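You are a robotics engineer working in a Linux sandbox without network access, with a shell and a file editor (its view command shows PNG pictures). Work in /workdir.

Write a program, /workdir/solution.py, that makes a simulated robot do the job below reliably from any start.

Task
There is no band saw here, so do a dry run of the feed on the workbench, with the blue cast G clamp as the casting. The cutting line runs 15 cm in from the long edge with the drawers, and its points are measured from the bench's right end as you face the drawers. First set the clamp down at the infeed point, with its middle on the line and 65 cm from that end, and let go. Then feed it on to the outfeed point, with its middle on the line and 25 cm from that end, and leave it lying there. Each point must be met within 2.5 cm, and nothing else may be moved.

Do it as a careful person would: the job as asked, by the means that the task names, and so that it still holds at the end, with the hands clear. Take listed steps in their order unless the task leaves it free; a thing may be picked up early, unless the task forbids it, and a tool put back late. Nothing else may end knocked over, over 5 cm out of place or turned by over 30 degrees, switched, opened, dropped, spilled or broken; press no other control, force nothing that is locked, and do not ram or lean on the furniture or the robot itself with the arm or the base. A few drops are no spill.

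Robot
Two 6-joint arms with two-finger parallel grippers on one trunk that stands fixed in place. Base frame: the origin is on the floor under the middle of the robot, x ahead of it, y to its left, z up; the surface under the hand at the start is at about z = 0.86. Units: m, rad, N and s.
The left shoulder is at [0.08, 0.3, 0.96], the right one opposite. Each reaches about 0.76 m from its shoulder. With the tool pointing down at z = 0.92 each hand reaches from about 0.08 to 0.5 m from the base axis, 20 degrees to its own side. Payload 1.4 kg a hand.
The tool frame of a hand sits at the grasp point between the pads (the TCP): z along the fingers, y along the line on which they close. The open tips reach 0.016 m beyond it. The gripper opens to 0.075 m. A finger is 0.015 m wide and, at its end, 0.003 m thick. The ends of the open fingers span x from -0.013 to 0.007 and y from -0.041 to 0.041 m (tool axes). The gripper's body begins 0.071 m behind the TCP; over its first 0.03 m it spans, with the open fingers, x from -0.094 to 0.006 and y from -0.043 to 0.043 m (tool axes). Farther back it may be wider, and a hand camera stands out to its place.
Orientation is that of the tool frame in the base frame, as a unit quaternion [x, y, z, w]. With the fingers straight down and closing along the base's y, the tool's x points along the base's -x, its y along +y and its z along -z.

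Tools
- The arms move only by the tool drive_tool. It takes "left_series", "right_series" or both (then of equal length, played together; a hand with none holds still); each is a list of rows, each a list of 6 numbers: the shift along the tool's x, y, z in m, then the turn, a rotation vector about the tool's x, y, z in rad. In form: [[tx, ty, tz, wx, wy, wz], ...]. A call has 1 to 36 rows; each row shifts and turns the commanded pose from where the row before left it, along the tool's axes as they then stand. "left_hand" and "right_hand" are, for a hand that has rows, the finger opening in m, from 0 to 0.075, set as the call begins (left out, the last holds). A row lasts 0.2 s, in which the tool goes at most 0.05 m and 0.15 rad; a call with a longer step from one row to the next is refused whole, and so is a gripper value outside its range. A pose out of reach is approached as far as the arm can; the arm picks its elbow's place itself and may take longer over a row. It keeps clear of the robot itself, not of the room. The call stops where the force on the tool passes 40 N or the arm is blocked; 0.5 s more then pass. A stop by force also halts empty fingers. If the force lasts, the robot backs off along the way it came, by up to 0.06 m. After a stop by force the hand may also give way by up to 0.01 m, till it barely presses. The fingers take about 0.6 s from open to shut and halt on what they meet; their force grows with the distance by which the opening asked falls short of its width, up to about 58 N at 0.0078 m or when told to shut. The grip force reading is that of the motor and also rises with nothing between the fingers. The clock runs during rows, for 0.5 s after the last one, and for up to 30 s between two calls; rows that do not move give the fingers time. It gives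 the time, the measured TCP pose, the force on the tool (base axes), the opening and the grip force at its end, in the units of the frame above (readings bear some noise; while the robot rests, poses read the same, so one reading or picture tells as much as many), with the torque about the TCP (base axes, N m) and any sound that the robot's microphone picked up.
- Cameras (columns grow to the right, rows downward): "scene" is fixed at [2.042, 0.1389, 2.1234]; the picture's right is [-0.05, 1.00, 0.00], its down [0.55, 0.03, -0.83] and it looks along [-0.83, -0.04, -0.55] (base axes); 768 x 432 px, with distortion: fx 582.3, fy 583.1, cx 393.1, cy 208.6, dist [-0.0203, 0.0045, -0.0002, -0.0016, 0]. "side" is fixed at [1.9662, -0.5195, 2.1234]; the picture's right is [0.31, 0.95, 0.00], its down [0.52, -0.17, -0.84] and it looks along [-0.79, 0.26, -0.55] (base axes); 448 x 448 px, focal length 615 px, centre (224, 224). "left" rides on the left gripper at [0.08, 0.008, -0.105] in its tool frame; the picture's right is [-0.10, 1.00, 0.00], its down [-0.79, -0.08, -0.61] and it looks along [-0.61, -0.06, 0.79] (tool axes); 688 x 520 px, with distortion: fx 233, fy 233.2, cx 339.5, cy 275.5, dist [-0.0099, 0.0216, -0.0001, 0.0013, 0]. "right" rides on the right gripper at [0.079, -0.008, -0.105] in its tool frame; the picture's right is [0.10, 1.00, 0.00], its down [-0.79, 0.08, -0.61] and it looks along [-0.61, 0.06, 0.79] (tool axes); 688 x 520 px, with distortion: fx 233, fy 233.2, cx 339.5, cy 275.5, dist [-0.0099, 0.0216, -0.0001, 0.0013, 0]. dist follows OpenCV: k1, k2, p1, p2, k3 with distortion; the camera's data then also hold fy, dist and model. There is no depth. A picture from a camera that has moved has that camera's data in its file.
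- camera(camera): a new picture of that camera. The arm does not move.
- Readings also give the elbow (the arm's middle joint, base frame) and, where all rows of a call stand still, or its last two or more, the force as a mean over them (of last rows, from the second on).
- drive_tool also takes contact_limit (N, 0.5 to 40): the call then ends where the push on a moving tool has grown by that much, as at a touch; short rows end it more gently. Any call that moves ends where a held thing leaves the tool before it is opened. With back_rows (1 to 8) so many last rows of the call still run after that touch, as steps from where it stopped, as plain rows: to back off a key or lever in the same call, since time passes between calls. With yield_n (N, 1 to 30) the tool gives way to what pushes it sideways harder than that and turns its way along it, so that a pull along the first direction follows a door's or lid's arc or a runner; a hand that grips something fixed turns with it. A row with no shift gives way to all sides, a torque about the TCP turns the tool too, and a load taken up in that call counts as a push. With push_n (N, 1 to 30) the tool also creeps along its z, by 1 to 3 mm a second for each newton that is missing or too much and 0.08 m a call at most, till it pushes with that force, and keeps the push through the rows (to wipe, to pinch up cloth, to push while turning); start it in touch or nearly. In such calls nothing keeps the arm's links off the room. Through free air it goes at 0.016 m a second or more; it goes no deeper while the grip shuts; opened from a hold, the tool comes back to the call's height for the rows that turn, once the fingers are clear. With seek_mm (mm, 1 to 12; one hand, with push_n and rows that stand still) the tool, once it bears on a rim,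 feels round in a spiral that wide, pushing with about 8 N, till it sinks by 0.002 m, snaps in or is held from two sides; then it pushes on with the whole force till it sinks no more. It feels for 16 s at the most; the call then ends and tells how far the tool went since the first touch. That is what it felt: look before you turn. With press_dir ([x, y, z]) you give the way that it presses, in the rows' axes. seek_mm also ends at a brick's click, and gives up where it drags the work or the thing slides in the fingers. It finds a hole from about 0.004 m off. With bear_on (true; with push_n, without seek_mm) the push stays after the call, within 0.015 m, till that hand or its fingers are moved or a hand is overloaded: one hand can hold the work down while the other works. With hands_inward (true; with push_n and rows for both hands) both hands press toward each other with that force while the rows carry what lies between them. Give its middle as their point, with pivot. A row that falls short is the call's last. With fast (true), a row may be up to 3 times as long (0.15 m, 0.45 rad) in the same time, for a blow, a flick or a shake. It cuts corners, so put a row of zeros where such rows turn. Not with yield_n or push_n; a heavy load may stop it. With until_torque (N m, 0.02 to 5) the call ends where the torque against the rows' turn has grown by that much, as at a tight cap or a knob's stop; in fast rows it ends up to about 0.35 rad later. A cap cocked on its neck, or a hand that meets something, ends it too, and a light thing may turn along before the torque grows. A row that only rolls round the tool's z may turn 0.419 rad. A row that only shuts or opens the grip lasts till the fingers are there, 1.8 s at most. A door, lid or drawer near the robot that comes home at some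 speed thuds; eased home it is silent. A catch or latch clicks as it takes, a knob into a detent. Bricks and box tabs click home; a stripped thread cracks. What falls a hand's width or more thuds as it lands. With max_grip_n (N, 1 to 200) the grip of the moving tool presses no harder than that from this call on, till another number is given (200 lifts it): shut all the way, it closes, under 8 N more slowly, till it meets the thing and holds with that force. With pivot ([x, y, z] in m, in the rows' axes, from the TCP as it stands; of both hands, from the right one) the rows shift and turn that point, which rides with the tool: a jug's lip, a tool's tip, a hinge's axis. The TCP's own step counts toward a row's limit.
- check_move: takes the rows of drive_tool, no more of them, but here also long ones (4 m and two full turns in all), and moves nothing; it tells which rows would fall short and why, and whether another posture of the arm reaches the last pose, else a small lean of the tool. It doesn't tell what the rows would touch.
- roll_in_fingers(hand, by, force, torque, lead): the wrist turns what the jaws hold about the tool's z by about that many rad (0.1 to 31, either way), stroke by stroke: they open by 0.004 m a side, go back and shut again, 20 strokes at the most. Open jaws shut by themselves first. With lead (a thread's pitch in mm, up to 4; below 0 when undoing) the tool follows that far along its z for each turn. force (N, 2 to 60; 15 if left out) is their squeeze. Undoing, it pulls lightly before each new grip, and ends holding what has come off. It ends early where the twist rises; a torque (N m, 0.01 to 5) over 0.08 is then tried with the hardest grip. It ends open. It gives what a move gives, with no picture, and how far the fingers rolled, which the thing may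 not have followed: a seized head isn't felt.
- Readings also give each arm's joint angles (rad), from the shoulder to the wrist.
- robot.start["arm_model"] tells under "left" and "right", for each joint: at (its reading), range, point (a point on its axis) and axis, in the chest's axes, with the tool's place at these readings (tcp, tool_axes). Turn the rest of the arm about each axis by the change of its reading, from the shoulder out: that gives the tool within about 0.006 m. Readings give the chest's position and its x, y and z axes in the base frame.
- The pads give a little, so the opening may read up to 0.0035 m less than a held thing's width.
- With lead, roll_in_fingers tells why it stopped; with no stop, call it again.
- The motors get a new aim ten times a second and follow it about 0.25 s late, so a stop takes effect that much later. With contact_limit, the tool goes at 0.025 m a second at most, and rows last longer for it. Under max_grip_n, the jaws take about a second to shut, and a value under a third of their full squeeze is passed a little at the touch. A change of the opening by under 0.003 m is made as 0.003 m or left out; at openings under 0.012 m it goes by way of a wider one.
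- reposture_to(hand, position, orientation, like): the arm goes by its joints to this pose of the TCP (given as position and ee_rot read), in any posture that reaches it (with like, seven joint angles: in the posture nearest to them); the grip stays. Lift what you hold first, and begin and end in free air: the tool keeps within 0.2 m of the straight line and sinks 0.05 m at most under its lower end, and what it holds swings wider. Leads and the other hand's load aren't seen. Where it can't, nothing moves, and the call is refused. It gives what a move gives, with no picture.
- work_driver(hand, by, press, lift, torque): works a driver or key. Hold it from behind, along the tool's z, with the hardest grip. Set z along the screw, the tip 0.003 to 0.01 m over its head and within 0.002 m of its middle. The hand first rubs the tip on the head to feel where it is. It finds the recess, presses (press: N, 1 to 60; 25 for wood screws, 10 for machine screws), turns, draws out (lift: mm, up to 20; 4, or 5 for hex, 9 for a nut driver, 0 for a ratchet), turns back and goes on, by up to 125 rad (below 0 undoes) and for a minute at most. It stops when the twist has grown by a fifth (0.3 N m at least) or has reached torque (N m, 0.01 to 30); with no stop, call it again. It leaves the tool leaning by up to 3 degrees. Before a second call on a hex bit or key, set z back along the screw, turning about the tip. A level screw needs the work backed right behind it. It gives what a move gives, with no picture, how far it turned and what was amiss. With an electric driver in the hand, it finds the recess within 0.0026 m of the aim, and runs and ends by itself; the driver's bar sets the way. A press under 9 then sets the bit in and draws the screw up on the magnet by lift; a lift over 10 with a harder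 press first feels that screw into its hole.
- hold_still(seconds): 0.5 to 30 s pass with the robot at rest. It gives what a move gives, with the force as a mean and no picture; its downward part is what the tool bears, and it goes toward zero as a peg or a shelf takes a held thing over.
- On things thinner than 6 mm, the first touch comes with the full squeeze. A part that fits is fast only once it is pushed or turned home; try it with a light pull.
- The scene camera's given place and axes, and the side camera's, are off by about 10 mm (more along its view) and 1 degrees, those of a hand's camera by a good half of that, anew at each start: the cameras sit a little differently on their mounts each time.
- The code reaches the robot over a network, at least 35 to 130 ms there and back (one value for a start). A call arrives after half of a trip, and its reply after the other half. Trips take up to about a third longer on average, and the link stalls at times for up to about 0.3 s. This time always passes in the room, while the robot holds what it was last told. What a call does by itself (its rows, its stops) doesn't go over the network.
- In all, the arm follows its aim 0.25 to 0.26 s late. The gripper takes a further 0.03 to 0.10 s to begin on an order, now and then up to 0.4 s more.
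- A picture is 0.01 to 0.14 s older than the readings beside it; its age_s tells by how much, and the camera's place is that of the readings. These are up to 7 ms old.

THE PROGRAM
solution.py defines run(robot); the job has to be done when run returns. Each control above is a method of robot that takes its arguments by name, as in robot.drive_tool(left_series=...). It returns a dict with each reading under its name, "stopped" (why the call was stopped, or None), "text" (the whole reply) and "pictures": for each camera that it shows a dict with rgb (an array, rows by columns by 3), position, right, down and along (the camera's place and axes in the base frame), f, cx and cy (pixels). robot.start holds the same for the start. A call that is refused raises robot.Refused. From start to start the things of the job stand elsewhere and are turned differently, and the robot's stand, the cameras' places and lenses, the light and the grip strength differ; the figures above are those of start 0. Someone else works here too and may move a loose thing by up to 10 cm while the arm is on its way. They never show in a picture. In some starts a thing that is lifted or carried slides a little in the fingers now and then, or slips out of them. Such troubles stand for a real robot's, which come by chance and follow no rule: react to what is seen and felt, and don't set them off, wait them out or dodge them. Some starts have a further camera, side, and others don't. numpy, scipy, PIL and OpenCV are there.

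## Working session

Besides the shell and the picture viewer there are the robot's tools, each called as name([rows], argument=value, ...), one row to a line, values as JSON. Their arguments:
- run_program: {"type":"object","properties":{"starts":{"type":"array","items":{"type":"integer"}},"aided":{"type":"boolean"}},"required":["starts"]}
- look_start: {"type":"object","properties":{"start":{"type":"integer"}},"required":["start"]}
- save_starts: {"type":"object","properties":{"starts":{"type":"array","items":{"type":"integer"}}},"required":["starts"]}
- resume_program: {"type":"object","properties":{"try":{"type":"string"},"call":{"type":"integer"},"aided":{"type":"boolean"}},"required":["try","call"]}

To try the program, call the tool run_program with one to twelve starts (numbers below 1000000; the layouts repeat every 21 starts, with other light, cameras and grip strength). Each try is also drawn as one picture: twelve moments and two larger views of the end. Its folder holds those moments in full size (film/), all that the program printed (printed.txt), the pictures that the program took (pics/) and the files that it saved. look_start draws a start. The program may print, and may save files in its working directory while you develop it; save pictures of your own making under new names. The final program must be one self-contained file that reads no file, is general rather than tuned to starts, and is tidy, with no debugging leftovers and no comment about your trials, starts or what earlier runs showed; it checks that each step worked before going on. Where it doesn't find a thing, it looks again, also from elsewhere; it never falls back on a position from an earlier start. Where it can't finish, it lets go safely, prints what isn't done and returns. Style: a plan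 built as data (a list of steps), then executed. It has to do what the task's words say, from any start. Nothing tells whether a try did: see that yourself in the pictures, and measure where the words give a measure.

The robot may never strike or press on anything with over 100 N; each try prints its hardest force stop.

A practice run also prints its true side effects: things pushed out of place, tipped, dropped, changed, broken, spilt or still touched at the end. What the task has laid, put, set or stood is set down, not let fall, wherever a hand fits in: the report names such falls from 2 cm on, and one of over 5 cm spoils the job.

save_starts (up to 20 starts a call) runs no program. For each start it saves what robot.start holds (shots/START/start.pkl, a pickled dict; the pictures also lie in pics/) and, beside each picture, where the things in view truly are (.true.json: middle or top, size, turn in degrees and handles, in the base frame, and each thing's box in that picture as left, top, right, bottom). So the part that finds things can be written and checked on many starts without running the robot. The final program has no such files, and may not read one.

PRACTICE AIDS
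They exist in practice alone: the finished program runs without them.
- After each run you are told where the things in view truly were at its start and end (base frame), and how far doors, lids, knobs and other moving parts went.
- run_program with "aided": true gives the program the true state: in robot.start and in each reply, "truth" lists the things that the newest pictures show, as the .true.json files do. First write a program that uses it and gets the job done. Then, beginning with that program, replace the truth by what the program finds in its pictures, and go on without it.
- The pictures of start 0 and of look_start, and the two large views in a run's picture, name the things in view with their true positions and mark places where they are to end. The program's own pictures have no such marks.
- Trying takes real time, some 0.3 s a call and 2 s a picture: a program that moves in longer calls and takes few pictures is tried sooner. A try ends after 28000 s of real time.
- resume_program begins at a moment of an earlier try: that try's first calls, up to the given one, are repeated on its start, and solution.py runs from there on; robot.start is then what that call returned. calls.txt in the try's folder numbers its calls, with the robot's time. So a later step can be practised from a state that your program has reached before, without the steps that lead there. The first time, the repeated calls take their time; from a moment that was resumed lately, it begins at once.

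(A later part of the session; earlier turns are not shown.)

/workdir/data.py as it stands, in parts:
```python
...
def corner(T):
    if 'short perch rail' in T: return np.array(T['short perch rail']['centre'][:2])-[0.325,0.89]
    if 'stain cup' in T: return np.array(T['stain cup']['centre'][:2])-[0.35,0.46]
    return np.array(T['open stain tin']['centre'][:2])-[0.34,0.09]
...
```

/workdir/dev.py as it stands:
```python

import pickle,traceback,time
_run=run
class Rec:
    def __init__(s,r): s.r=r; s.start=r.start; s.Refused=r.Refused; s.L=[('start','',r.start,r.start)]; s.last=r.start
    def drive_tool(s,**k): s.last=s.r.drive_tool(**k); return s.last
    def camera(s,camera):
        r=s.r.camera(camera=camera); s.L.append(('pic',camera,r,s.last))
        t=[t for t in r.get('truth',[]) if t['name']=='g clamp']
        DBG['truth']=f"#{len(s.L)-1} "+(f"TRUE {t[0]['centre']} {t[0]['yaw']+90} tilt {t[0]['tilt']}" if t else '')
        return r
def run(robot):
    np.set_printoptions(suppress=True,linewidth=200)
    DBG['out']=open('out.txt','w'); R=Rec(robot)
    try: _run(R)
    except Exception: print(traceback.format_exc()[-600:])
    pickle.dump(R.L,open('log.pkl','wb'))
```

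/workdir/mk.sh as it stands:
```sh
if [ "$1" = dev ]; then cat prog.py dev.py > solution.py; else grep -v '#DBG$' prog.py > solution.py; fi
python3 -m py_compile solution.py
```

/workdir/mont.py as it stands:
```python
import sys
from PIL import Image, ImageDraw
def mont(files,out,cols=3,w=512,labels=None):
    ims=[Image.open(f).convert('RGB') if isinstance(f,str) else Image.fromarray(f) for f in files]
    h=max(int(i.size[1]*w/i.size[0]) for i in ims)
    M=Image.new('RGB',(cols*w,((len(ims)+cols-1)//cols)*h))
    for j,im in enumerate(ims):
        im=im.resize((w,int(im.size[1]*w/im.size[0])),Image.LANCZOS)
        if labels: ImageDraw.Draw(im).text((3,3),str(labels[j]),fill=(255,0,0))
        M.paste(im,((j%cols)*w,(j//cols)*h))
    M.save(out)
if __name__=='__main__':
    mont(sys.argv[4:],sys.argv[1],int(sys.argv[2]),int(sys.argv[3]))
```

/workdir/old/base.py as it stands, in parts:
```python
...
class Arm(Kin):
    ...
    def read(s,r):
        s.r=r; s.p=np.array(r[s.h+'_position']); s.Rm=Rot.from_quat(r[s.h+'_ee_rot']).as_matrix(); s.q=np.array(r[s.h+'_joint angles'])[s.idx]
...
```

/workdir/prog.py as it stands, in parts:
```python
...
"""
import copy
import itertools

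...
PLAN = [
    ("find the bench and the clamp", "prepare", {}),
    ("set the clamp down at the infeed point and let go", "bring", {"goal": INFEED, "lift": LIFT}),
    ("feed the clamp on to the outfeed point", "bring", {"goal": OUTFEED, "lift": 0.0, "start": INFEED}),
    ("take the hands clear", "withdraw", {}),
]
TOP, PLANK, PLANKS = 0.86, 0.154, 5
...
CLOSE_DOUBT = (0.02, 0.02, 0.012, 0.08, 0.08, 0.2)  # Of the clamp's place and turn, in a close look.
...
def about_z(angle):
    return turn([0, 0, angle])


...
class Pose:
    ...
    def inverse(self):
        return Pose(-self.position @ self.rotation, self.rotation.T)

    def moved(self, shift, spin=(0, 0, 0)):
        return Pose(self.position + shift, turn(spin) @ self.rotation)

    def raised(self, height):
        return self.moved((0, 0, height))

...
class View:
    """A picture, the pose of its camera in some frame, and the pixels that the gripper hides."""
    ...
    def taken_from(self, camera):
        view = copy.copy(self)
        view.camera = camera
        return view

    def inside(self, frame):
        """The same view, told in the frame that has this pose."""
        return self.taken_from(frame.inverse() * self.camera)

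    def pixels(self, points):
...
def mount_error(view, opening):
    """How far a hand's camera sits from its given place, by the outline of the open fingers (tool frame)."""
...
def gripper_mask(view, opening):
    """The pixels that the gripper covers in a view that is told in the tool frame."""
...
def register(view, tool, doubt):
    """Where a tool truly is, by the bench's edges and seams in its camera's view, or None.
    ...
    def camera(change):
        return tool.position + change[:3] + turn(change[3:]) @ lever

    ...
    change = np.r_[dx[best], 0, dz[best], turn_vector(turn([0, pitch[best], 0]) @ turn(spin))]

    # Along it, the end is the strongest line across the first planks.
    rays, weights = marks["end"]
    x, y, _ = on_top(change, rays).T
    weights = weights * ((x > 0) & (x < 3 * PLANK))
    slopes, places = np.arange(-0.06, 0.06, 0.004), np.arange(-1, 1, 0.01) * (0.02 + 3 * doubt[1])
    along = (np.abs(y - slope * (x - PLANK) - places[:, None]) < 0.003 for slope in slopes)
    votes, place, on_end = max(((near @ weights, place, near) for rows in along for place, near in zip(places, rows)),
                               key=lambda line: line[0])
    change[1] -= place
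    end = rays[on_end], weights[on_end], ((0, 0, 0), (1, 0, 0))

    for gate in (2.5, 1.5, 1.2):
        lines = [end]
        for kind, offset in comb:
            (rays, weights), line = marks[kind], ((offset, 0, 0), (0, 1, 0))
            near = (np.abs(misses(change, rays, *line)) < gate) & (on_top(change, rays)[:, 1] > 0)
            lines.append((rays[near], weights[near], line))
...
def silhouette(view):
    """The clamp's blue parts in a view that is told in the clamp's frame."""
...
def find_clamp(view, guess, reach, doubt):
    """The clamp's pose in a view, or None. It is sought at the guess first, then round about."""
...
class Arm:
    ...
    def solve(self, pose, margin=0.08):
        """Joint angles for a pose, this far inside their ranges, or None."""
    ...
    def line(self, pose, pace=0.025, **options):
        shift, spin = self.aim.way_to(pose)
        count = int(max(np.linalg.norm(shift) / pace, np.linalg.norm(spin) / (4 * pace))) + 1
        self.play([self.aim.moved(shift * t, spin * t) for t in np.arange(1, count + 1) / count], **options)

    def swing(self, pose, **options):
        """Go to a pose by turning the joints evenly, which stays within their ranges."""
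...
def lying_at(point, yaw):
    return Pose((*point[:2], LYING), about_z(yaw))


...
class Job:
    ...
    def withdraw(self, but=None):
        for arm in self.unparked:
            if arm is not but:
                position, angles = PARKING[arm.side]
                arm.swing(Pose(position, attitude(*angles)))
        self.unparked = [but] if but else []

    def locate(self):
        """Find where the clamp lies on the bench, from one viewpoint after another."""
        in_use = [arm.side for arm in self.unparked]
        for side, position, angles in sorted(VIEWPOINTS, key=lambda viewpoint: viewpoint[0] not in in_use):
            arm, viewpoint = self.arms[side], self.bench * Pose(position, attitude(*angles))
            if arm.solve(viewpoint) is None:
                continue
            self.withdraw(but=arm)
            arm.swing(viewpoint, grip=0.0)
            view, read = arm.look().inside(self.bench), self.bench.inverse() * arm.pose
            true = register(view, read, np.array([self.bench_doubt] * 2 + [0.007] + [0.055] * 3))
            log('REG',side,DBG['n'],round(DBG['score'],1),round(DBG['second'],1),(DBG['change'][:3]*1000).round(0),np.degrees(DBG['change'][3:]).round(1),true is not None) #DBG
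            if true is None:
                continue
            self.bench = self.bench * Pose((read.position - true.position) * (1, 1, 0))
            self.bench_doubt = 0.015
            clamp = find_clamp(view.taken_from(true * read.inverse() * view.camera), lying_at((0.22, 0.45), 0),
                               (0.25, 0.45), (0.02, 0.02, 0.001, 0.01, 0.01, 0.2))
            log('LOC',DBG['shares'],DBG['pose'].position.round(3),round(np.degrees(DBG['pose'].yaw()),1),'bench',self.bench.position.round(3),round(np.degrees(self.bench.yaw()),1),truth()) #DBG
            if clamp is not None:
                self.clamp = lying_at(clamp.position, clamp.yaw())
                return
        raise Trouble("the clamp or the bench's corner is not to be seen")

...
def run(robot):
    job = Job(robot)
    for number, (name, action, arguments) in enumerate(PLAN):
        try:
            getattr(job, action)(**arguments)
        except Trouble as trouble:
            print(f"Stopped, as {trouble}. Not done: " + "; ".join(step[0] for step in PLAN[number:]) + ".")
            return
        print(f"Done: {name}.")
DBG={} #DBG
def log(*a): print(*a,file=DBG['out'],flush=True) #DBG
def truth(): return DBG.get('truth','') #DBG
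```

View /workdir/runs/009_start86/film.png

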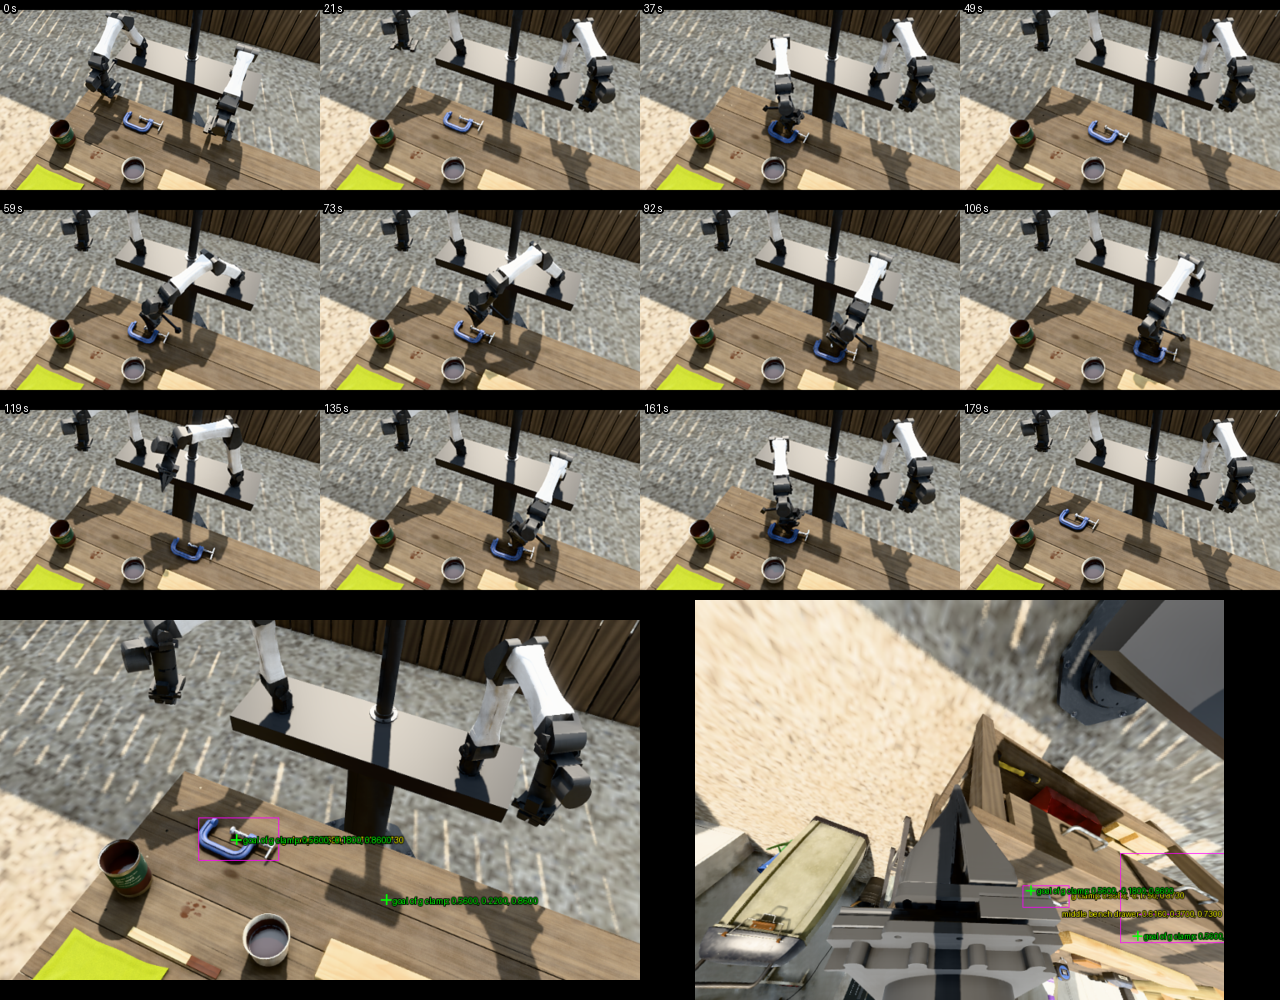

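```bash
cd /workdir && cp prog.py old/prog_run009.py && python3 - <<'E'
s=open('prog.py').read()
def rep(a,b):
    global s
    assert s.count(a)==1,a
    s=s.replace(a,b)
rep('''    votes, place, on_end = max(((near @ weights, place, near) for rows in along for place, near in zip(places, rows)),
                               key=lambda line: line[0])
''','''    place, on_end = max((line for rows in along for line in zip(places, rows)), key=lambda line: line[1] @ weights)
''')
rep('''            if arm.solve(viewpoint) is None:
                continue
            self.withdraw(but=arm)
            arm.swing(viewpoint, grip=0.0)
''','''            if arm.solve(viewpoint) is None:
                continue
            self.withdraw(but=arm)
            try:
                arm.swing(viewpoint, grip=0.0)
            except Trouble as trouble:
                print(f"Looking from elsewhere, as {trouble}.")
                continue
''')
rep('''            print(f"Stopped, as {trouble}. Not done: " + "; ".join(step[0] for step in PLAN[number:]) + ".")
            return
''','''            print(f"Stopped, as {trouble}. Not done: " + "; ".join(step[0] for step in PLAN[number:]) + ".")
            with contextlib.suppress(Trouble):
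                job.withdraw()
            return
''')
rep('import copy\n','import contextlib\nimport copy\n')
open('prog.py','w').write(s)
E
sh mk.sh dev; cat u4.py; cat tab.py
```

```text
from prog import *; import pickle,time,sys,data
from tab import truth as TR
DBG['out']=sys.stdout; np.set_printoptions(suppress=True)
class R: pass
for s in range(21):
    r=R(); r.start=pickle.load(open(f'shots/{s}/start.pkl','rb')); T=TR(s); c0=data.corner(T)
    j=Job(r); j.bench=Pose([*c0,TOP]); t=time.time()
    vp=[int(j.arms[a].solve(j.bench.moved((dx,dy,0))*Pose(p,attitude(*g))) is not None) for a,p,g in VIEWPOINTS for dx,dy in((0.02,-0.02),(0.02,0.02),(-0.02,0))]
    j.clamp=lying_at(np.array(T['g clamp']['centre'][:2])-c0,0); out=[]; DBG['out']=open('/dev/null','w')
    c=j.clamp.position[:2].round(2)
    for goal in(INFEED,OUTFEED):
        while j.clamp.distance(goal)>0.001:
            g,route=j.next_leg(goal); out.append((g.name[0][0],*g.name[1:],round(float(route[-1].position[1]),2))); j.clamp=route[-1]
    print(s,c0.round(2),c,''.join(map(str,vp)),out,round(time.time()-t,1))
import json,pickle,numpy as np,sys,glob
from PIL import Image
def truth(s):
    T={}
    for f in glob.glob(f'shots/{s}/pics/*.true.json'):
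        for x in json.load(open(f))['things']: T[x['name']]=x
    return T
if __name__=='__main__':
  for s in range(40):
    d=pickle.load(open(f'shots/{s}/start.pkl','rb'))
    T=truth(s)
    c=T.get('g clamp'); w=T.get('workbench')
    print(s,len(d['pictures']), c and (c['centre'],c['yaw'],c['tilt'],c['handles']), w and (w['top'],w['yaw']), np.round(d['left_position'],2),np.round(d['right_position'],2), np.round(d['pictures']['scene']['position'],2),d['pictures']['scene']['f'],d['pictures']['scene']['rgb'].shape[:2],d['pictures']['left']['f'],d['pictures']['left']['rgb'].shape[:2])
  ims=[Image.open(f'shots/{s}/pics/000_scene.png') for s in range(21)]
  for k in range(0,21,6):
    M=Image.new('RGB',(1536,1296))
    for j,im in enumerate(ims[k:k+6]):
        im.thumbnail((768,432)); M.paste(im,((j%2)*768,(j//2)*432))
    M.save(f'm{k}.png')
```

run_program(starts=[106,107,120,122,124,113,116,119,121,105,108,109], aided=true)

```text
start 106: the program ran to its end; ended at 145 s after 89 calls; force stops 0; side effects: none; picture: runs/010_start106/film.png
truly, at the start (base frame, m): g clamp middle [0.624, 0.059, 0.873], turned -90.0 degrees; workbench top [0.795, 0.42, 0.86], turned -90.0 degrees; middle bench drawer middle [0.616, 0.42, 0.73], slid to 0.0 (shut 0.0, open 0.33); open stain tin middle [0.75, -0.29, 0.918], turned -90.0 degrees; right bench drawer middle [0.616, -0.04, 0.73], slid to 0.0 (shut 0.0, open 0.33); short perch rail middle [0.735, 0.51, 0.879], turned -89.0 degrees; stain cup middle [0.76, 0.08, 0.896], turned -90.0 degrees
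truly, at the end (base frame, m): g clamp middle [0.562, -0.134, 0.873], turned -70.0 degrees; workbench top [0.795, 0.42, 0.86], turned -90.0 degrees; middle bench drawer middle [0.616, 0.42, 0.73], slid to 0.0 (shut 0.0, open 0.33)
truly, parts that move: middle bench drawer slides from 0 (shut) to 330 (open) mm: 0 at the start, 0 to 0 on the way, 0 at the end; right bench drawer slides from 0 (shut) to 330 (open) mm: 0 at the start, 0 to 0 on the way, 0 at the end
Done: find the bench and the clamp.
The clamp lies 11 mm from the point.
Done: set the clamp down at the infeed point and let go.
Looking again, as the clamp is not where it was.
The clamp was moved off its starting point; putting it back.
The clamp lies 3 mm from the point.
The clamp lies 5 mm from the point.
Done: feed the clamp on to the outfeed point.
Done: take the hands clear.

start 107: the program ran to its end; ended at 139 s after 89 calls; force stops 0; side effects: none; picture: runs/010_start107/film.png
truly, at the start (base frame, m): g clamp middle [0.518, -0.058, 0.873], turned -90.0 degrees; middle bench drawer middle [0.616, 0.37, 0.73], slid to 0.0 (shut 0.0, open 0.33); right bench drawer middle [0.616, -0.09, 0.73], slid to 0.0 (shut 0.0, open 0.33); open stain tin middle [0.75, -0.34, 0.918], turned -90.0 degrees; short perch rail middle [0.735, 0.46, 0.879], turned -89.0 degrees
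truly, at the end (base frame, m): g clamp middle [0.559, -0.176, 0.873], turned -93.0 degrees; middle bench drawer middle [0.616, 0.37, 0.73], slid to 0.0 (shut 0.0, open 0.33)
truly, parts that move: middle bench drawer slides from 0 (shut) to 330 (open) mm: 0 at the start, 0 to 0 on the way, 0 at the end; right bench drawer slides from 0 (shut) to 330 (open) mm: 0 at the start, 0 to 0 on the way, 0 at the end
Done: find the bench and the clamp.
The clamp lies 2 mm from the point.
Done: set the clamp down at the infeed point and let go.
The clamp lies 6 mm from the point.
Done: feed the clamp on to the outfeed point.
Done: take the hands clear.

start 120: the program ran to its end; ended at 42 s after 28 calls; force stops 0; side effects: none; picture: runs/010_start120/film.png
truly, at the start (base frame, m): g clamp middle [0.555, 0.02, 0.873], turned -90.0 degrees; middle bench drawer middle [0.616, 0.37, 0.73], slid to 0.0 (shut 0.0, open 0.33); right bench drawer middle [0.616, -0.09, 0.73], slid to 0.0 (shut 0.0, open 0.33); open stain tin middle [0.75, -0.34, 0.918], turned -90.0 degrees; wire brush middle [0.71, -0.16, 0.719], turned -90.0 degrees; short perch rail middle [0.735, 0.46, 0.879], turned -89.0 degrees; box of wood screws middle [0.69, 0.03, 0.725], turned -90.0 degrees
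truly, at the end (base frame, m): g clamp middle [0.554, 0.046, 0.873], turned -89.0 degrees; middle bench drawer middle [0.616, 0.37, 0.73], slid to 0.0 (shut 0.0, open 0.33)
truly, parts that move: middle bench drawer slides from 0 (shut) to 330 (open) mm: 0 at the start, 0 to 0 on the way, 0 at the end; right bench drawer slides from 0 (shut) to 330 (open) mm: 0 at the start, 0 to 0 on the way, 0 at the end
Done: find the bench and the clamp.
Stopped, as the clamp or the bench's corner is not to be seen. Not done: set the clamp down at the infeed point and let go; feed the clamp on to the outfeed point; take the hands clear.

start 122: the program ran to its end; ended at 99 s after 65 calls; force stops 0; side effects: none; picture: runs/010_start122/film.png
truly, at the start (base frame, m): g clamp middle [0.531, 0.113, 0.873], turned -90.0 degrees; middle bench drawer middle [0.616, 0.42, 0.73], slid to 0.0 (shut 0.0, open 0.33); open stain tin middle [0.75, -0.29, 0.918], turned -90.0 degrees; right bench drawer middle [0.616, -0.04, 0.73], slid to 0.0 (shut 0.0, open 0.33); short perch rail middle [0.735, 0.51, 0.879], turned -89.0 degrees; stain cup middle [0.76, 0.08, 0.896], turned -90.0 degrees
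truly, at the end (base frame, m): g clamp middle [0.56, -0.129, 0.873], turned -95.0 degrees; middle bench drawer middle [0.616, 0.42, 0.73], slid to 0.0 (shut 0.0, open 0.33)
truly, parts that move: middle bench drawer slides from 0 (shut) to 330 (open) mm: 0 at the start, 0 to 0 on the way, 0 at the end; right bench drawer slides from 0 (shut) to 330 (open) mm: 0 at the start, 0 to 0 on the way, 0 at the end
Done: find the bench and the clamp.
The clamp lies 7 mm from the point.
Done: set the clamp down at the infeed point and let go.
The clamp lies 3 mm from the point.
Done: feed the clamp on to the outfeed point.
Done: take the hands clear.

start 124: the program ran to its end; ended at 114 s after 74 calls; force stops 0; side effects: none; picture: runs/010_start124/film.png
truly, at the start (base frame, m): g clamp middle [0.515, 0.074, 0.873], turned -90.0 degrees; workbench top [0.795, 0.42, 0.86], turned -90.0 degrees; middle bench drawer middle [0.616, 0.42, 0.73], slid to 0.0 (shut 0.0, open 0.33); open stain tin middle [0.75, -0.29, 0.918], turned -90.0 degrees; right bench drawer middle [0.616, -0.04, 0.73], slid to 0.0 (shut 0.0, open 0.33); short perch rail middle [0.735, 0.51, 0.879], turned -89.0 degrees; stain cup middle [0.76, 0.08, 0.896], turned -90.0 degrees
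truly, at the end (base frame, m): g clamp middle [0.56, -0.126, 0.873], turned -93.0 degrees; workbench top [0.795, 0.42, 0.86], turned -90.0 degrees; middle bench drawer middle [0.616, 0.42, 0.73], slid to 0.0 (shut 0.0, open 0.33)
truly, parts that move: middle bench drawer slides from 0 (shut) to 330 (open) mm: 0 at the start, 0 to 0 on the way, 0 at the end; right bench drawer slides from 0 (shut) to 330 (open) mm: 0 at the start, 0 to 0 on the way, 0 at the end
Done: find the bench and the clamp.
Looking again, as the clamp is not where it was.
The clamp lies 1 mm from the point.
Done: set the clamp down at the infeed point and let go.
The clamp lies 5 mm from the point.
Done: feed the clamp on to the outfeed point.
Done: take the hands clear.

start 113: the program ran to its end; ended at 111 s after 71 calls; force stops 0; side effects: none; picture: runs/010_start113/film.png
truly, at the start (base frame, m): g clamp middle [0.573, -0.015, 0.873], turned -90.0 degrees; workbench top [0.745, 0.42, 0.86], turned -90.0 degrees; middle bench drawer middle [0.566, 0.42, 0.73], slid to 0.0 (shut 0.0, open 0.33); open stain tin middle [0.7, -0.29, 0.918], turned -90.0 degrees; right bench drawer middle [0.566, -0.04, 0.73], slid to 0.0 (shut 0.0, open 0.33); short perch rail middle [0.685, 0.51, 0.879], turned -89.0 degrees; stain cup middle [0.71, 0.08, 0.896], turned -90.0 degrees; red brush middle [0.8, 0.28, 0.865], turned -86.0 degrees
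truly, at the end (base frame, m): g clamp middle [0.509, -0.13, 0.873], turned -91.0 degrees; workbench top [0.745, 0.42, 0.86], turned -90.0 degrees; middle bench drawer middle [0.566, 0.42, 0.73], slid to 0.0 (shut 0.0, open 0.33); short perch rail middle [0.685, 0.51, 0.879], turned -89.0 degrees
truly, parts that move: middle bench drawer slides from 0 (shut) to 330 (open) mm: 0 at the start, 0 to 0 on the way, 0 at the end; right bench drawer slides from 0 (shut) to 330 (open) mm: 0 at the start, 0 to 0 on the way, 0 at the end
Done: find the bench and the clamp.
Looking again, as the clamp is not where it was.
The clamp lies 3 mm from the point.
Done: set the clamp down at the infeed point and let go.
The clamp lies 3 mm from the point.
Done: feed the clamp on to the outfeed point.
Done: take the hands clear.

start 116: the program ran to its end; ended at 125 s after 73 calls; force stops 0; side effects: none; picture: runs/010_start116/film.png
truly, at the start (base frame, m): g clamp middle [0.59, -0.07, 0.873], turned -90.0 degrees; workbench top [0.745, 0.37, 0.86], turned -90.0 degrees; middle bench drawer middle [0.566, 0.37, 0.73], slid to 0.0 (shut 0.0, open 0.33); open stain tin middle [0.7, -0.34, 0.918], turned -90.0 degrees; right bench drawer middle [0.566, -0.09, 0.73], slid to 0.0 (shut 0.0, open 0.33); short perch rail middle [0.685, 0.46, 0.879], turned -89.0 degrees; red brush middle [0.8, 0.23, 0.865], turned -86.0 degrees; stain cup middle [0.71, 0.03, 0.896], turned -90.0 degrees; stirring stick middle [0.805, -0.155, 0.862], turned 0.0 degrees
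truly, at the end (base frame, m): g clamp middle [0.509, -0.177, 0.873], turned -91.0 degrees; workbench top [0.745, 0.37, 0.86], turned -90.0 degrees; middle bench drawer middle [0.566, 0.37, 0.73], slid to 0.0 (shut 0.0, open 0.33); short perch rail middle [0.685, 0.46, 0.879], turned -89.0 degrees
truly, parts that move: middle bench drawer slides from 0 (shut) to 330 (open) mm: 0 at the start, 0 to 0 on the way, 0 at the end; right bench drawer slides from 0 (shut) to 330 (open) mm: 0 at the start, 0 to 0 on the way, 0 at the end
Done: find the bench and the clamp.
Looking again, as the clamp is not where it was.
The clamp lies 8 mm from the point.
Done: set the clamp down at the infeed point and let go.
The clamp lies 5 mm from the point.
Done: feed the clamp on to the outfeed point.
Done: take the hands clear.

start 119: the program ran to its end; ended at 180 s after 118 calls; force stops 0; side effects: none; picture: runs/010_start119/film.png
truly, at the start (base frame, m): g clamp middle [0.557, -0.137, 0.873], turned -90.0 degrees; workbench top [0.745, 0.37, 0.86], turned -90.0 degrees; middle bench drawer middle [0.566, 0.37, 0.73], slid to 0.0 (shut 0.0, open 0.33); open stain tin middle [0.7, -0.34, 0.918], turned -90.0 degrees; right bench drawer middle [0.566, -0.09, 0.73], slid to 0.0 (shut 0.0, open 0.33); short perch rail middle [0.685, 0.46, 0.879], turned -89.0 degrees; red brush middle [0.8, 0.23, 0.865], turned -86.0 degrees; stain cup middle [0.71, 0.03, 0.896], turned -90.0 degrees; stirring stick middle [0.805, -0.155, 0.862], turned 0.0 degrees
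truly, at the end (base frame, m): g clamp middle [0.508, -0.174, 0.873], turned -90.0 degrees; workbench top [0.745, 0.37, 0.86], turned -90.0 degrees; middle bench drawer middle [0.566, 0.37, 0.73], slid to 0.0 (shut 0.0, open 0.33); short perch rail middle [0.685, 0.46, 0.879], turned -89.0 degrees
truly, parts that move: middle bench drawer slides from 0 (shut) to 330 (open) mm: 0 at the start, 0 to 0 on the way, 0 at the end; right bench drawer slides from 0 (shut) to 330 (open) mm: 0 at the start, 0 to 0 on the way, 0 at the end
Done: find the bench and the clamp.
Looking again, as stopped in row 5 (left hand): the held thing left the tool; the commanded pose is now the measured one.
Looking again, as stopped in row 3 (left hand): the held thing left the tool; the commanded pose is now the measured one.
The clamp lies 2 mm from the point.
Done: set the clamp down at the infeed point and let go.
The clamp lies 8 mm from the point.
Done: feed the clamp on to the outfeed point.
Done: take the hands clear.

start 121: the program ran to its end; ended at 153 s after 94 calls; force stops 0; side effects: none; picture: runs/010_start121/film.png
truly, at the start (base frame, m): g clamp middle [0.565, -0.101, 0.873], turned -90.0 degrees; middle bench drawer middle [0.566, 0.42, 0.73], slid to 0.0 (shut 0.0, open 0.33); open stain tin middle [0.7, -0.29, 0.918], turned -90.0 degrees; right bench drawer middle [0.566, -0.04, 0.73], slid to 0.0 (shut 0.0, open 0.33); short perch rail middle [0.685, 0.51, 0.879], turned -89.0 degrees; stain cup middle [0.71, 0.08, 0.896], turned -90.0 degrees; red brush middle [0.8, 0.28, 0.865], turned -86.0 degrees
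truly, at the end (base frame, m): g clamp middle [0.51, -0.129, 0.873], turned -91.0 degrees; middle bench drawer middle [0.566, 0.42, 0.73], slid to 0.0 (shut 0.0, open 0.33); short perch rail middle [0.685, 0.51, 0.879], turned -89.0 degrees
truly, parts that move: middle bench drawer slides from 0 (shut) to 330 (open) mm: 0 at the start, 0 to 0 on the way, 0 at the end; right bench drawer slides from 0 (shut) to 330 (open) mm: 0 at the start, 0 to 0 on the way, 0 at the end
Done: find the bench and the clamp.
Looking again, as the clamp is not where it was.
The clamp lies 2 mm from the point.
Done: set the clamp down at the infeed point and let go.
The clamp lies 3 mm from the point.
Done: feed the clamp on to the outfeed point.
Done: take the hands clear.

start 105: the program ran to its end; ended at 151 s after 109 calls; force stops 0; side effects: none; picture: runs/010_start105/film.png
truly, at the start (base frame, m): g clamp middle [0.445, 0.103, 0.873], turned -90.0 degrees; workbench top [0.695, 0.42, 0.86], turned -90.0 degrees; middle bench drawer middle [0.516, 0.42, 0.73], slid to 0.0 (shut 0.0, open 0.33); open stain tin middle [0.65, -0.29, 0.918], turned -90.0 degrees; short perch rail middle [0.635, 0.51, 0.879], turned -89.0 degrees; right bench drawer middle [0.516, -0.04, 0.73], slid to 0.0 (shut 0.0, open 0.33); stain cup middle [0.66, 0.08, 0.896], turned -90.0 degrees; red brush middle [0.75, 0.28, 0.865], turned -86.0 degrees; stirring stick middle [0.755, -0.105, 0.862], turned 0.0 degrees; wide paint brush middle [0.815, 0.27, 0.868], turned -87.0 degrees; sanding block middle [0.785, 0.52, 0.875], turned -96.0 degrees
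truly, at the end (base frame, m): g clamp middle [0.474, 0.115, 0.873], turned -93.0 degrees; workbench top [0.695, 0.42, 0.86], turned -90.0 degrees; middle bench drawer middle [0.516, 0.42, 0.73], slid to 0.0 (shut 0.0, open 0.33); short perch rail middle [0.635, 0.51, 0.879], turned -89.0 degrees
truly, parts that move: middle bench drawer slides from 0 (shut) to 330 (open) mm: 0 at the start, 0 to 0 on the way, 0 at the end; right bench drawer slides from 0 (shut) to 330 (open) mm: 0 at the start, 0 to 0 on the way, 0 at the end
Done: find the bench and the clamp.
Looking again, as the clamp is not where it was.
Looking again, as the clamp is not where it was.
Looking again, as the clamp is not where it was.
Looking again, as the clamp is not where it was.
Looking again, as the clamp is not where it was.
Looking again, as the clamp is not where it was.
Looking again, as the clamp is not where it was.
Looking again, as the clamp is not where it was.
Looking again, as stopped in row 7 (left hand): the held thing left the tool; the commanded pose is now the measured one.
Looking again, as the clamp is not where it was.
Stopped, as the clamp is still 151 mm from the point. Not done: set the clamp down at the infeed point and let go; feed the clamp on to the outfeed point; take the hands clear.

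start 108: the program ran to its end; ended at 147 s after 90 calls; force stops 0; side effects: none; picture: runs/010_start108/film.png
truly, at the start (base frame, m): g clamp middle [0.532, -0.154, 0.873], turned -90.0 degrees; middle bench drawer middle [0.566, 0.37, 0.73], slid to 0.0 (shut 0.0, open 0.33); open stain tin middle [0.7, -0.34, 0.918], turned -90.0 degrees; right bench drawer middle [0.566, -0.09, 0.73], slid to 0.0 (shut 0.0, open 0.33); short perch rail middle [0.685, 0.46, 0.879], turned -89.0 degrees; red brush middle [0.8, 0.23, 0.865], turned -86.0 degrees; stain cup middle [0.71, 0.03, 0.896], turned -90.0 degrees; stirring stick middle [0.805, -0.155, 0.862], turned 0.0 degrees
truly, at the end (base frame, m): g clamp middle [0.513, -0.181, 0.873], turned -91.0 degrees; middle bench drawer middle [0.566, 0.37, 0.73], slid to 0.0 (shut 0.0, open 0.33); short perch rail middle [0.685, 0.46, 0.879], turned -89.0 degrees
truly, parts that move: middle bench drawer slides from 0 (shut) to 330 (open) mm: 0 at the start, 0 to 0 on the way, 0 at the end; right bench drawer slides from 0 (shut) to 330 (open) mm: 0 at the start, 0 to 0 on the way, 0 at the end
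Done: find the bench and the clamp.
Looking again, as the clamp is not where it was.
The clamp lies 7 mm from the point.
Done: set the clamp down at the infeed point and let go.
The clamp lies 2 mm from the point.
Done: feed the clamp on to the outfeed point.
Done: take the hands clear.

start 109: the program ran to its end; ended at 133 s after 87 calls; force stops 0; side effects: none; picture: runs/010_start109/film.png
truly, at the start (base frame, m): g clamp middle [0.526, -0.092, 0.873], turned -90.0 degrees; middle bench drawer middle [0.566, 0.37, 0.73], slid to 0.0 (shut 0.0, open 0.33); open stain tin middle [0.7, -0.34, 0.918], turned -90.0 degrees; right bench drawer middle [0.566, -0.09, 0.73], slid to 0.0 (shut 0.0, open 0.33); short perch rail middle [0.685, 0.46, 0.879], turned -89.0 degrees; red brush middle [0.8, 0.23, 0.865], turned -86.0 degrees; stain cup middle [0.71, 0.03, 0.896], turned -90.0 degrees; stirring stick middle [0.805, -0.155, 0.862], turned 0.0 degrees
truly, at the end (base frame, m): g clamp middle [0.513, -0.185, 0.873], turned -92.0 degrees; middle bench drawer middle [0.566, 0.37, 0.73], slid to 0.0 (shut 0.0, open 0.33); short perch rail middle [0.685, 0.46, 0.879], turned -89.0 degrees
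truly, parts that move: middle bench drawer slides from 0 (shut) to 330 (open) mm: 0 at the start, 0 to 0 on the way, 0 at the end; right bench drawer slides from 0 (shut) to 330 (open) mm: 0 at the start, 0 to 0 on the way, 0 at the end
Done: find the bench and the clamp.
The clamp lies 5 mm from the point.
Done: set the clamp down at the infeed point and let go.
The clamp lies 6 mm from the point.
Done: feed the clamp on to the outfeed point.
Done: take the hands clear.
```

```bash
cd /workdir && for d in runs/010_start120 runs/010_start105; do echo == $d; grep -v '^[lr] ' $d/out.txt | cut -c1-200; done; cat showlog.py; cat u1.py; cat data.py
```

```text
== runs/010_start120
REG left [198, 274, 336, 216, 81, 0] 38.6 27.1 [-55. 145.  -0.] [ 2.1 -0.4 -0.8] True
LOC [inf, 0.001] [0.145 0.62  0.012] -0.1 bench [ 0.412 -0.595  0.86 ] 0.3 #1 TRUE [0.555, 0.02, 0.873] 0.0 tilt 0
LEG ('left', -1, 20, 15) 1075 [0.15  0.65  0.014]
SEE [0.002] [ 1. -8. -3.] [-0.8  5.8  1.4] #2 TRUE [0.555, 0.02, 0.873] 0.0 tilt 0
SEE [0.006] [-2. -1.  1.] [-0.9  5.9  1.5] #3 TRUE [0.555, 0.02, 0.873] 0.0 tilt 0
SEE [0.007] [-0. -0. -1.] [-0.9  5.8  1.7] #4 TRUE [0.555, 0.02, 0.873] 0.0 tilt 0
MISS [-1.  0.  0.]
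HELD [0.01] [ 8. -1. -1.] #5 TRUE [0.55, 0.048, 0.874] 1.0 tilt 5
REG right [22, 31, 39, 51, 44, 66] 18.5 16.1 [  2. -26. -11.] [ 3.9  1.7 -0.3] False
== runs/010_start105
REG left [202, 249, 323, 283, 150, 19] 49.2 37.1 [ 56. -68.  -4.] [ 4.8  0.4 -2.2] True
LOC [0.098, 0.097, 0.098, 0.096] [0.134 0.487 0.015] -0.8 bench [ 0.303 -0.382  0.86 ] -0.3 #1 TRUE [0.445, 0.103, 0.873] 0.0 tilt 0
REG right [151, 140, 391, 260, 133, 80] 45.3 26.8 [-13.   8.   5.] [ 0.9 -2.6  0.7] True
LOC [0.002] [0.134 0.482 0.013] -1.0 bench [ 0.316 -0.39   0.86 ] -0.3 #2 TRUE [0.445, 0.103, 0.873] 0.0 tilt 0
LEG ('left', -1, 0, 5) 75 [0.15  0.65  0.014]
SEE [0.008] [-10.   8.   4.] [-1.5  4.2  2.3] #3 TRUE [0.445, 0.103, 0.873] 0.0 tilt 0
SEE [0.173, 0.002] [ 0.  2. -0.] [-2.   4.8  2.3] #4 TRUE [0.445, 0.103, 0.873] 0.0 tilt 0
SEE [0.185, 0.186, 0.258, 0.186] [-0.  1. -1.] [-1.9  5.7  2.3] #5 TRUE [0.445, 0.103, 0.873] 0.0 tilt 0
REG left [208, 306, 349, 283, 133, 17] 51.2 29.3 [13. -6. -2.] [ 4.7  0.3 -2.1] True
LOC [0.002] [0.134 0.487 0.014] -0.7 bench [ 0.303 -0.384  0.86 ] -0.3 #6 TRUE [0.445, 0.103, 0.873] 0.0 tilt 0
LEG ('left', -1, 5, 0) 25 [0.15  0.65  0.014]
SEE [0.001] [ 4. -2.  5.] [-1.5  4.4  2.1] #7 TRUE [0.445, 0.103, 0.873] 0.0 tilt 0
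SEE [0.058, 0.058, 0.16, 0.059] [-0.  1. -1.] [-1.4  5.2  2.3] #8 TRUE [0.445, 0.103, 0.873] 0.0 tilt 0
REG left [203, 329, 360, 282, 118, 12] 53.2 35.4 [-0.  0. -2.] [ 4.7  0.1 -2.1] True
LOC [0.005] [0.135 0.487 0.014] -0.9 bench [ 0.303 -0.384  0.86 ] -0.3 #9 TRUE [0.445, 0.103, 0.873] 0.0 tilt 0
LEG ('left', -1, 5, 0) 25 [0.15  0.65  0.014]
SEE [0.004] [ 4. -2.  5.] [-1.5  4.4  2.1] #10 TRUE [0.445, 0.103, 0.873] 0.0 tilt 0
SEE [0.065, 0.065, 0.17, 0.065] [-0.  1. -1.] [-1.7  4.9  2.2] #11 TRUE [0.445, 0.103, 0.873] 0.0 tilt 0
REG left [203, 330, 358, 285, 119, 8] 52.5 35.6 [ 0. -0. -2.] [ 4.7  0.1 -2.2] True
LOC [0.014] [0.134 0.487 0.014] -0.9 bench [ 0.303 -0.384  0.86 ] -0.3 #12 TRUE [0.445, 0.103, 0.873] 0.0 tilt 0
LEG ('left', -1, 5, 0) 25 [0.15  0.65  0.014]
SEE [0.007] [ 3. -2.  4.] [-1.8  4.   2.1] #13 TRUE [0.445, 0.103, 0.873] 0.0 tilt 0
SEE [0.075, 0.075, 0.299, 0.076] [ 0.  0. -0.] [-1.6  5.   2.2] #14 TRUE [0.445, 0.103, 0.873] 0.0 tilt 0
REG left [205, 330, 362, 284, 118, 12] 52.2 36.8 [ 0.  0. -2.] [ 4.7  0.1 -2.1] True
LOC [0.005] [0.135 0.487 0.014] -1.1 bench [ 0.302 -0.384  0.86 ] -0.3 #15 TRUE [0.445, 0.103, 0.873] 0.0 tilt 0
LEG ('left', -1, 5, 0) 25 [0.15  0.65  0.014]
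SEE [0.005] [ 4. -3.  4.] [-1.6  4.3  2.1] #16 TRUE [0.445, 0.103, 0.873] 0.0 tilt 0
SEE [0.001] [-0.  1. -1.] [-1.6  4.6  2.1] #17 TRUE [0.445, 0.103, 0.873] 0.0 tilt 0
SEE [0.076, 0.077, 0.307, 0.077] [ 0.  1. -1.] [-2.1  5.3  2.2] #18 TRUE [0.445, 0.103, 0.873] 0.0 tilt 0
REG left [207, 329, 367, 284, 123, 4] 51.8 35.4 [-0. -0. -2.] [ 4.7  0.2 -2.1] True
LOC [0.005] [0.135 0.488 0.014] -1.2 bench [ 0.303 -0.384  0.86 ] -0.3 #19 TRUE [0.445, 0.103, 0.873] 0.0 tilt 0
LEG ('left', -1, 5, 0) 25 [0.15  0.65  0.014]
SEE [0.009] [ 4. -3.  5.] [-1.5  4.2  2. ] #20 TRUE [0.445, 0.103, 0.873] 0.0 tilt 0
SEE [0.0] [ 0.  1. -1.] [-1.5  4.7  2.2] #21 TRUE [0.445, 0.103, 0.873] 0.0 tilt 0
SEE [0.054, 0.054, 0.143, 0.055] [-1.  0. -1.] [-2.   5.   2.2] #22 TRUE [0.445, 0.103, 0.873] 0.0 tilt 0
REG left [210, 328, 357, 278, 112, 16] 53.7 36.2 [-0.  0. -2.] [ 4.7  0.1 -2.1] True
LOC [0.007] [0.135 0.487 0.014] -0.8 bench [ 0.303 -0.384  0.86 ] -0.3 #23 TRUE [0.445, 0.103, 0.873] 0.0 tilt 0
LEG ('left', -1, 5, 0) 25 [0.15  0.65  0.014]
SEE [0.007] [ 3. -2.  4.] [-1.6  4.1  2.2] #24 TRUE [0.445, 0.103, 0.873] 0.0 tilt 0
SEE [0.002] [ 0.  1. -0.] [-1.6  5.   2.3] #25 TRUE [0.445, 0.103, 0.873] 0.0 tilt 0
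SEE [0.081, 0.081, 0.319, 0.082] [-0.  1. -1.] [-2.1  5.3  2.1] #26 TRUE [0.445, 0.103, 0.873] 0.0 tilt 0
REG left [207, 328, 354, 285, 119, 6] 52.8 35.4 [ 0.  0. -2.] [ 4.7  0.2 -2.1] True
LOC [0.0] [0.135 0.488 0.014] -1.1 bench [ 0.302 -0.384  0.86 ] -0.3 #27 TRUE [0.445, 0.103, 0.873] 0.0 tilt 0
LEG ('left', -1, 5, 0) 25 [0.15  0.65  0.014]
SEE [0.01] [ 4. -2.  4.] [-1.6  4.2  2. ] #28 TRUE [0.445, 0.103, 0.873] 0.0 tilt 0
SEE [0.0] [ 0.  1. -0.] [-1.6  4.9  2.2] #29 TRUE [0.445, 0.103, 0.873] 0.0 tilt 0
SEE [0.081, 0.082, 0.301, 0.082] [-0.  1. -1.] [-2.1  5.3  2.1] #30 TRUE [0.445, 0.103, 0.873] 0.0 tilt 0
REG left [208, 330, 367, 282, 120, 2] 53.2 37.5 [-1. -1. -2.] [ 4.7  0.1 -2.2] True
LOC [0.001] [0.135 0.487 0.014] -0.9 bench [ 0.303 -0.384  0.86 ] -0.3 #31 TRUE [0.445, 0.103, 0.873] 0.0 tilt 0
LEG ('left', -1, 5, 0) 25 [0.15  0.65  0.014]
SEE [0.005] [ 3. -3.  4.] [-1.6  4.2  2.1] #32 TRUE [0.445, 0.103, 0.873] 0.0 tilt 0
SEE [0.007] [-0.  1. -0.] [-1.5  4.8  2.3] #33 TRUE [0.445, 0.103, 0.873] 0.0 tilt 0
SEE [0.0] [-0.  0. -0.] [-2.1  5.1  2.1] #34 TRUE [0.445, 0.103, 0.873] 0.0 tilt 0
MISS [ 1. -0.  4.]
REG left [204, 331, 381, 281, 119, 6] 53.6 37.4 [ 0.  1. -2.] [ 4.7  0.1 -2.2] True
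LOC [inf, 0.028, 0.028, 0.028] [0.138 0.557 0.013] -2.1 bench [ 0.303 -0.384  0.86 ] -0.3 #35 TRUE [0.449, 0.172, 0.873] -2.0 tilt 0
LEG ('left', -1, 0, 0) 0 [0.15  0.65  0.014]
SEE [0.014] [ 5. -1.  2.] [-1.4  3.7  0.9] #36 TRUE [0.449, 0.172, 0.873] -2.0 tilt 0
SEE [0.008] [ 26. -54.   3.] [-1.7  4.4 -0.8] #37 TRUE [0.474, 0.115, 0.873] -3.0 tilt 0
REG left [206, 329, 333, 280, 119, 15] 53.3 35.7 [-1. -1. -2.] [ 4.7  0.1 -2.3] True
LOC [0.023, 0.023, 0.023, 0.024] [0.162 0.499 0.013] -2.9 bench [ 0.304 -0.383  0.86 ] -0.3 #38 TRUE [0.474, 0.115, 0.873] -3.0 tilt 0
import pickle,sys
from mont import mont
ims=[];lab=[]
tags=sys.argv[1].split(',')
for run in sys.argv[2:]:
    L=pickle.load(open(f'runs/{run}/log.pkl','rb'))
    for i,(tag,cam,r,a) in enumerate(L[1:],1):
        if tag in tags or tags==['all']: ims.append(r['pictures'][cam]['rgb']); lab.append(f'{run} {i} {tag}')
mont(ims,'a.png',4,450,lab)
from prog import *; import data,sys,time,pickle,glob
from mont import mont
np.set_printoptions(suppress=True,linewidth=200)
def tool(a,c): return Pose(a[c+'_position'],Rotation.from_quat(a[c+'_ee_rot']).as_matrix())
MO={}
for f in glob.glob('runs/00[678]*/log.pkl'):
    st=pickle.load(open(f,'rb'))[0][2]; s=int(f.split('start')[1].split('/')[0])
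    for c in('left','right'): MO[s,c]=mount_error(View(st['pictures'][c]).inside(tool(st,c)),st[c+'_grip_width'])
def handview(d):
    T=tool(d['arm'],d['cam']); v=View(d['pic']).inside(T); v.camera=v.camera.moved(MO[d['s'],d['cam']]); v.hidden=gripper_mask(v,d['arm'][d['cam']+'_grip_width'])
    return v.inside(T.inverse()),T
if __name__=='__main__':
  rng=np.random.default_rng(0)
  for d in data.runs():
    if d['tag'] not in sys.argv[1].split(','): continue
    t=time.time(); v,T=handview(d)
    B=Pose([0.355,-0.45,TOP]); v=v.inside(B); T=B.inverse()*T
    true=register(v,T,np.array([0.05,0.05,0.007,0.055,0.055,0.055])); ch=DBG['change']; t1=time.time()-t
    s=f"{d['s']} {d['tag']} {((B.position-ch[:3]-np.r_[d['corner'],TOP])*1000).round(0)} {np.degrees(ch[3:]).round(1)} {DBG['n']} {DBG['score']:.1f} {DBG['second']:.1f}"
    if true and d['clamp'] and d['tag']!='survey':
        v=v.taken_from(true*T.inverse()*v.camera)
        c=find_clamp(v,Pose([0.2,0.45,LYING]),(0.25,0.45),(0.02,0.02,0.001,0.01,0.01,0.2))
        s+=f" {DBG['shares']} err {((DBG['pose'].position-d['clamp']['centre']+np.r_[d['corner'],TOP])*1000).round(0)} yaw {np.degrees(DBG['pose'].yaw())-d['clamp']['yaw']-90:.1f} b {DBG['pose'].position[1]:.2f}"
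    print(s,'' if true else 'NONE',round(t1,1),round(time.time()-t-t1,1))
import pickle,glob,numpy as np
from tab import truth
def corner(T):
    if 'short perch rail' in T: return np.array(T['short perch rail']['centre'][:2])-[0.325,0.89]
    if 'stain cup' in T: return np.array(T['stain cup']['centre'][:2])-[0.35,0.46]
    return np.array(T['open stain tin']['centre'][:2])-[0.34,0.09]
def runs(pats=('006_*','007_*','008_*')):
    for pat in pats:
      for f in sorted(glob.glob(f'runs/{pat}/log.pkl')):
        L=pickle.load(open(f,'rb')); s=int(f.split('start')[1].split('/')[0])
        c0=corner(truth(s%21))
        for i,(tag,cam,r,a) in enumerate(L[1:],1):
            c=[t for t in r.get('truth',[]) if t['name']=='g clamp']
            yield dict(s=s,i=i,tag=tag,cam=cam,pic=r['pictures'][cam],corner=c0,clamp=c[0] if c else None,arm=a)
def shots(cams=('scene','side'),rng=range(40)):
    for s in rng:
        d=pickle.load(open(f'shots/{s}/start.pkl','rb')); T=truth(s)
        for cam in cams:
            if cam in d['pictures']: yield dict(s=s,i=0,tag='start',cam=cam,pic=d['pictures'][cam],corner=corner(T),clamp=T['g clamp'],arm=d)
```

```bash
cd /workdir && cat > v1.py <<'E'
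from prog import *; import pickle,sys,glob
from mont import mont
from PIL import Image
np.set_printoptions(suppress=True,linewidth=200)
def tool(a,c): return Pose(a[c+'_position'],Rotation.from_quat(a[c+'_ee_rot']).as_matrix())
class Run:
    def __init__(s,run):
        s.L=pickle.load(open(f'runs/{run}/log.pkl','rb')); st=s.L[0][2]; s.s=int(run.split('start')[1]); s.run=run
        s.mo={c:mount_error(View(st['pictures'][c]).inside(tool(st,c)),st[c+'_grip_width']) for c in('left','right')}
        import data,tab; s.corner=data.corner(tab.truth(s.s%21))
    def view(s,i):
        _,c,r,a=s.L[i]; T=tool(a,c); v=View(r['pictures'][c]); v.camera=v.camera.moved(T.rotation@s.mo[c]); v.hidden=gripper_mask(v.inside(T),a[c+'_grip_width'])
        t=[t for t in r.get('truth',[]) if t['name']=='g clamp']
        return v,T,(lying_at(t[0]['centre'],np.radians(t[0]['yaw']+90)).raised(TOP) if t else None)
E
python3 - <<'E'
from v1 import *
R=Run('010_start120'); v,T,c=R.view(1)
B=Pose([T.position[0]-0.025,-0.45,TOP],about_z(0.005)); vi=v.inside(B)
t=register(vi,B.inverse()*T,np.array([0.05,0.05,0.007,0.055,0.055,0.055]))
vv=vi.taken_from(t*(B.inverse()*T).inverse()*vi.camera)
im=v.rgb.astype(np.uint8).copy()
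for g,col in zip(DBG['groups'],[(255,0,0),(0,255,0)]+[(0,255,255)]*5):
    for p in vv.pixels(g): cv2.circle(im,tuple(np.round(p).astype(int)),0,col,-1)
R2=Run('010_start105'); ims=[v.rgb.astype(np.uint8),im]
for i in (5,8):
    v,T,c=R2.view(i); p=find_clamp(v,c,(0.12,0.12),CLOSE_DOUBT); print(DBG['shares'])
    col=DBG['colours']; o=v.rgb.astype(np.uint8).copy(); sh=silhouette(v.inside(DBG['pose']))
    m=np.stack([127+127*col]*3,-1).astype(np.uint8); m[(cv2.dilate(sh,np.ones((3,3)))-sh)>0]=(255,0,0); ims+=[o,m]
mont(ims,'a.png',2,700,['']*6)
E
```

```text
[0.19, 0.19, 0.258, 0.19]
[0.056, 0.056, 0.155, 0.057]
```

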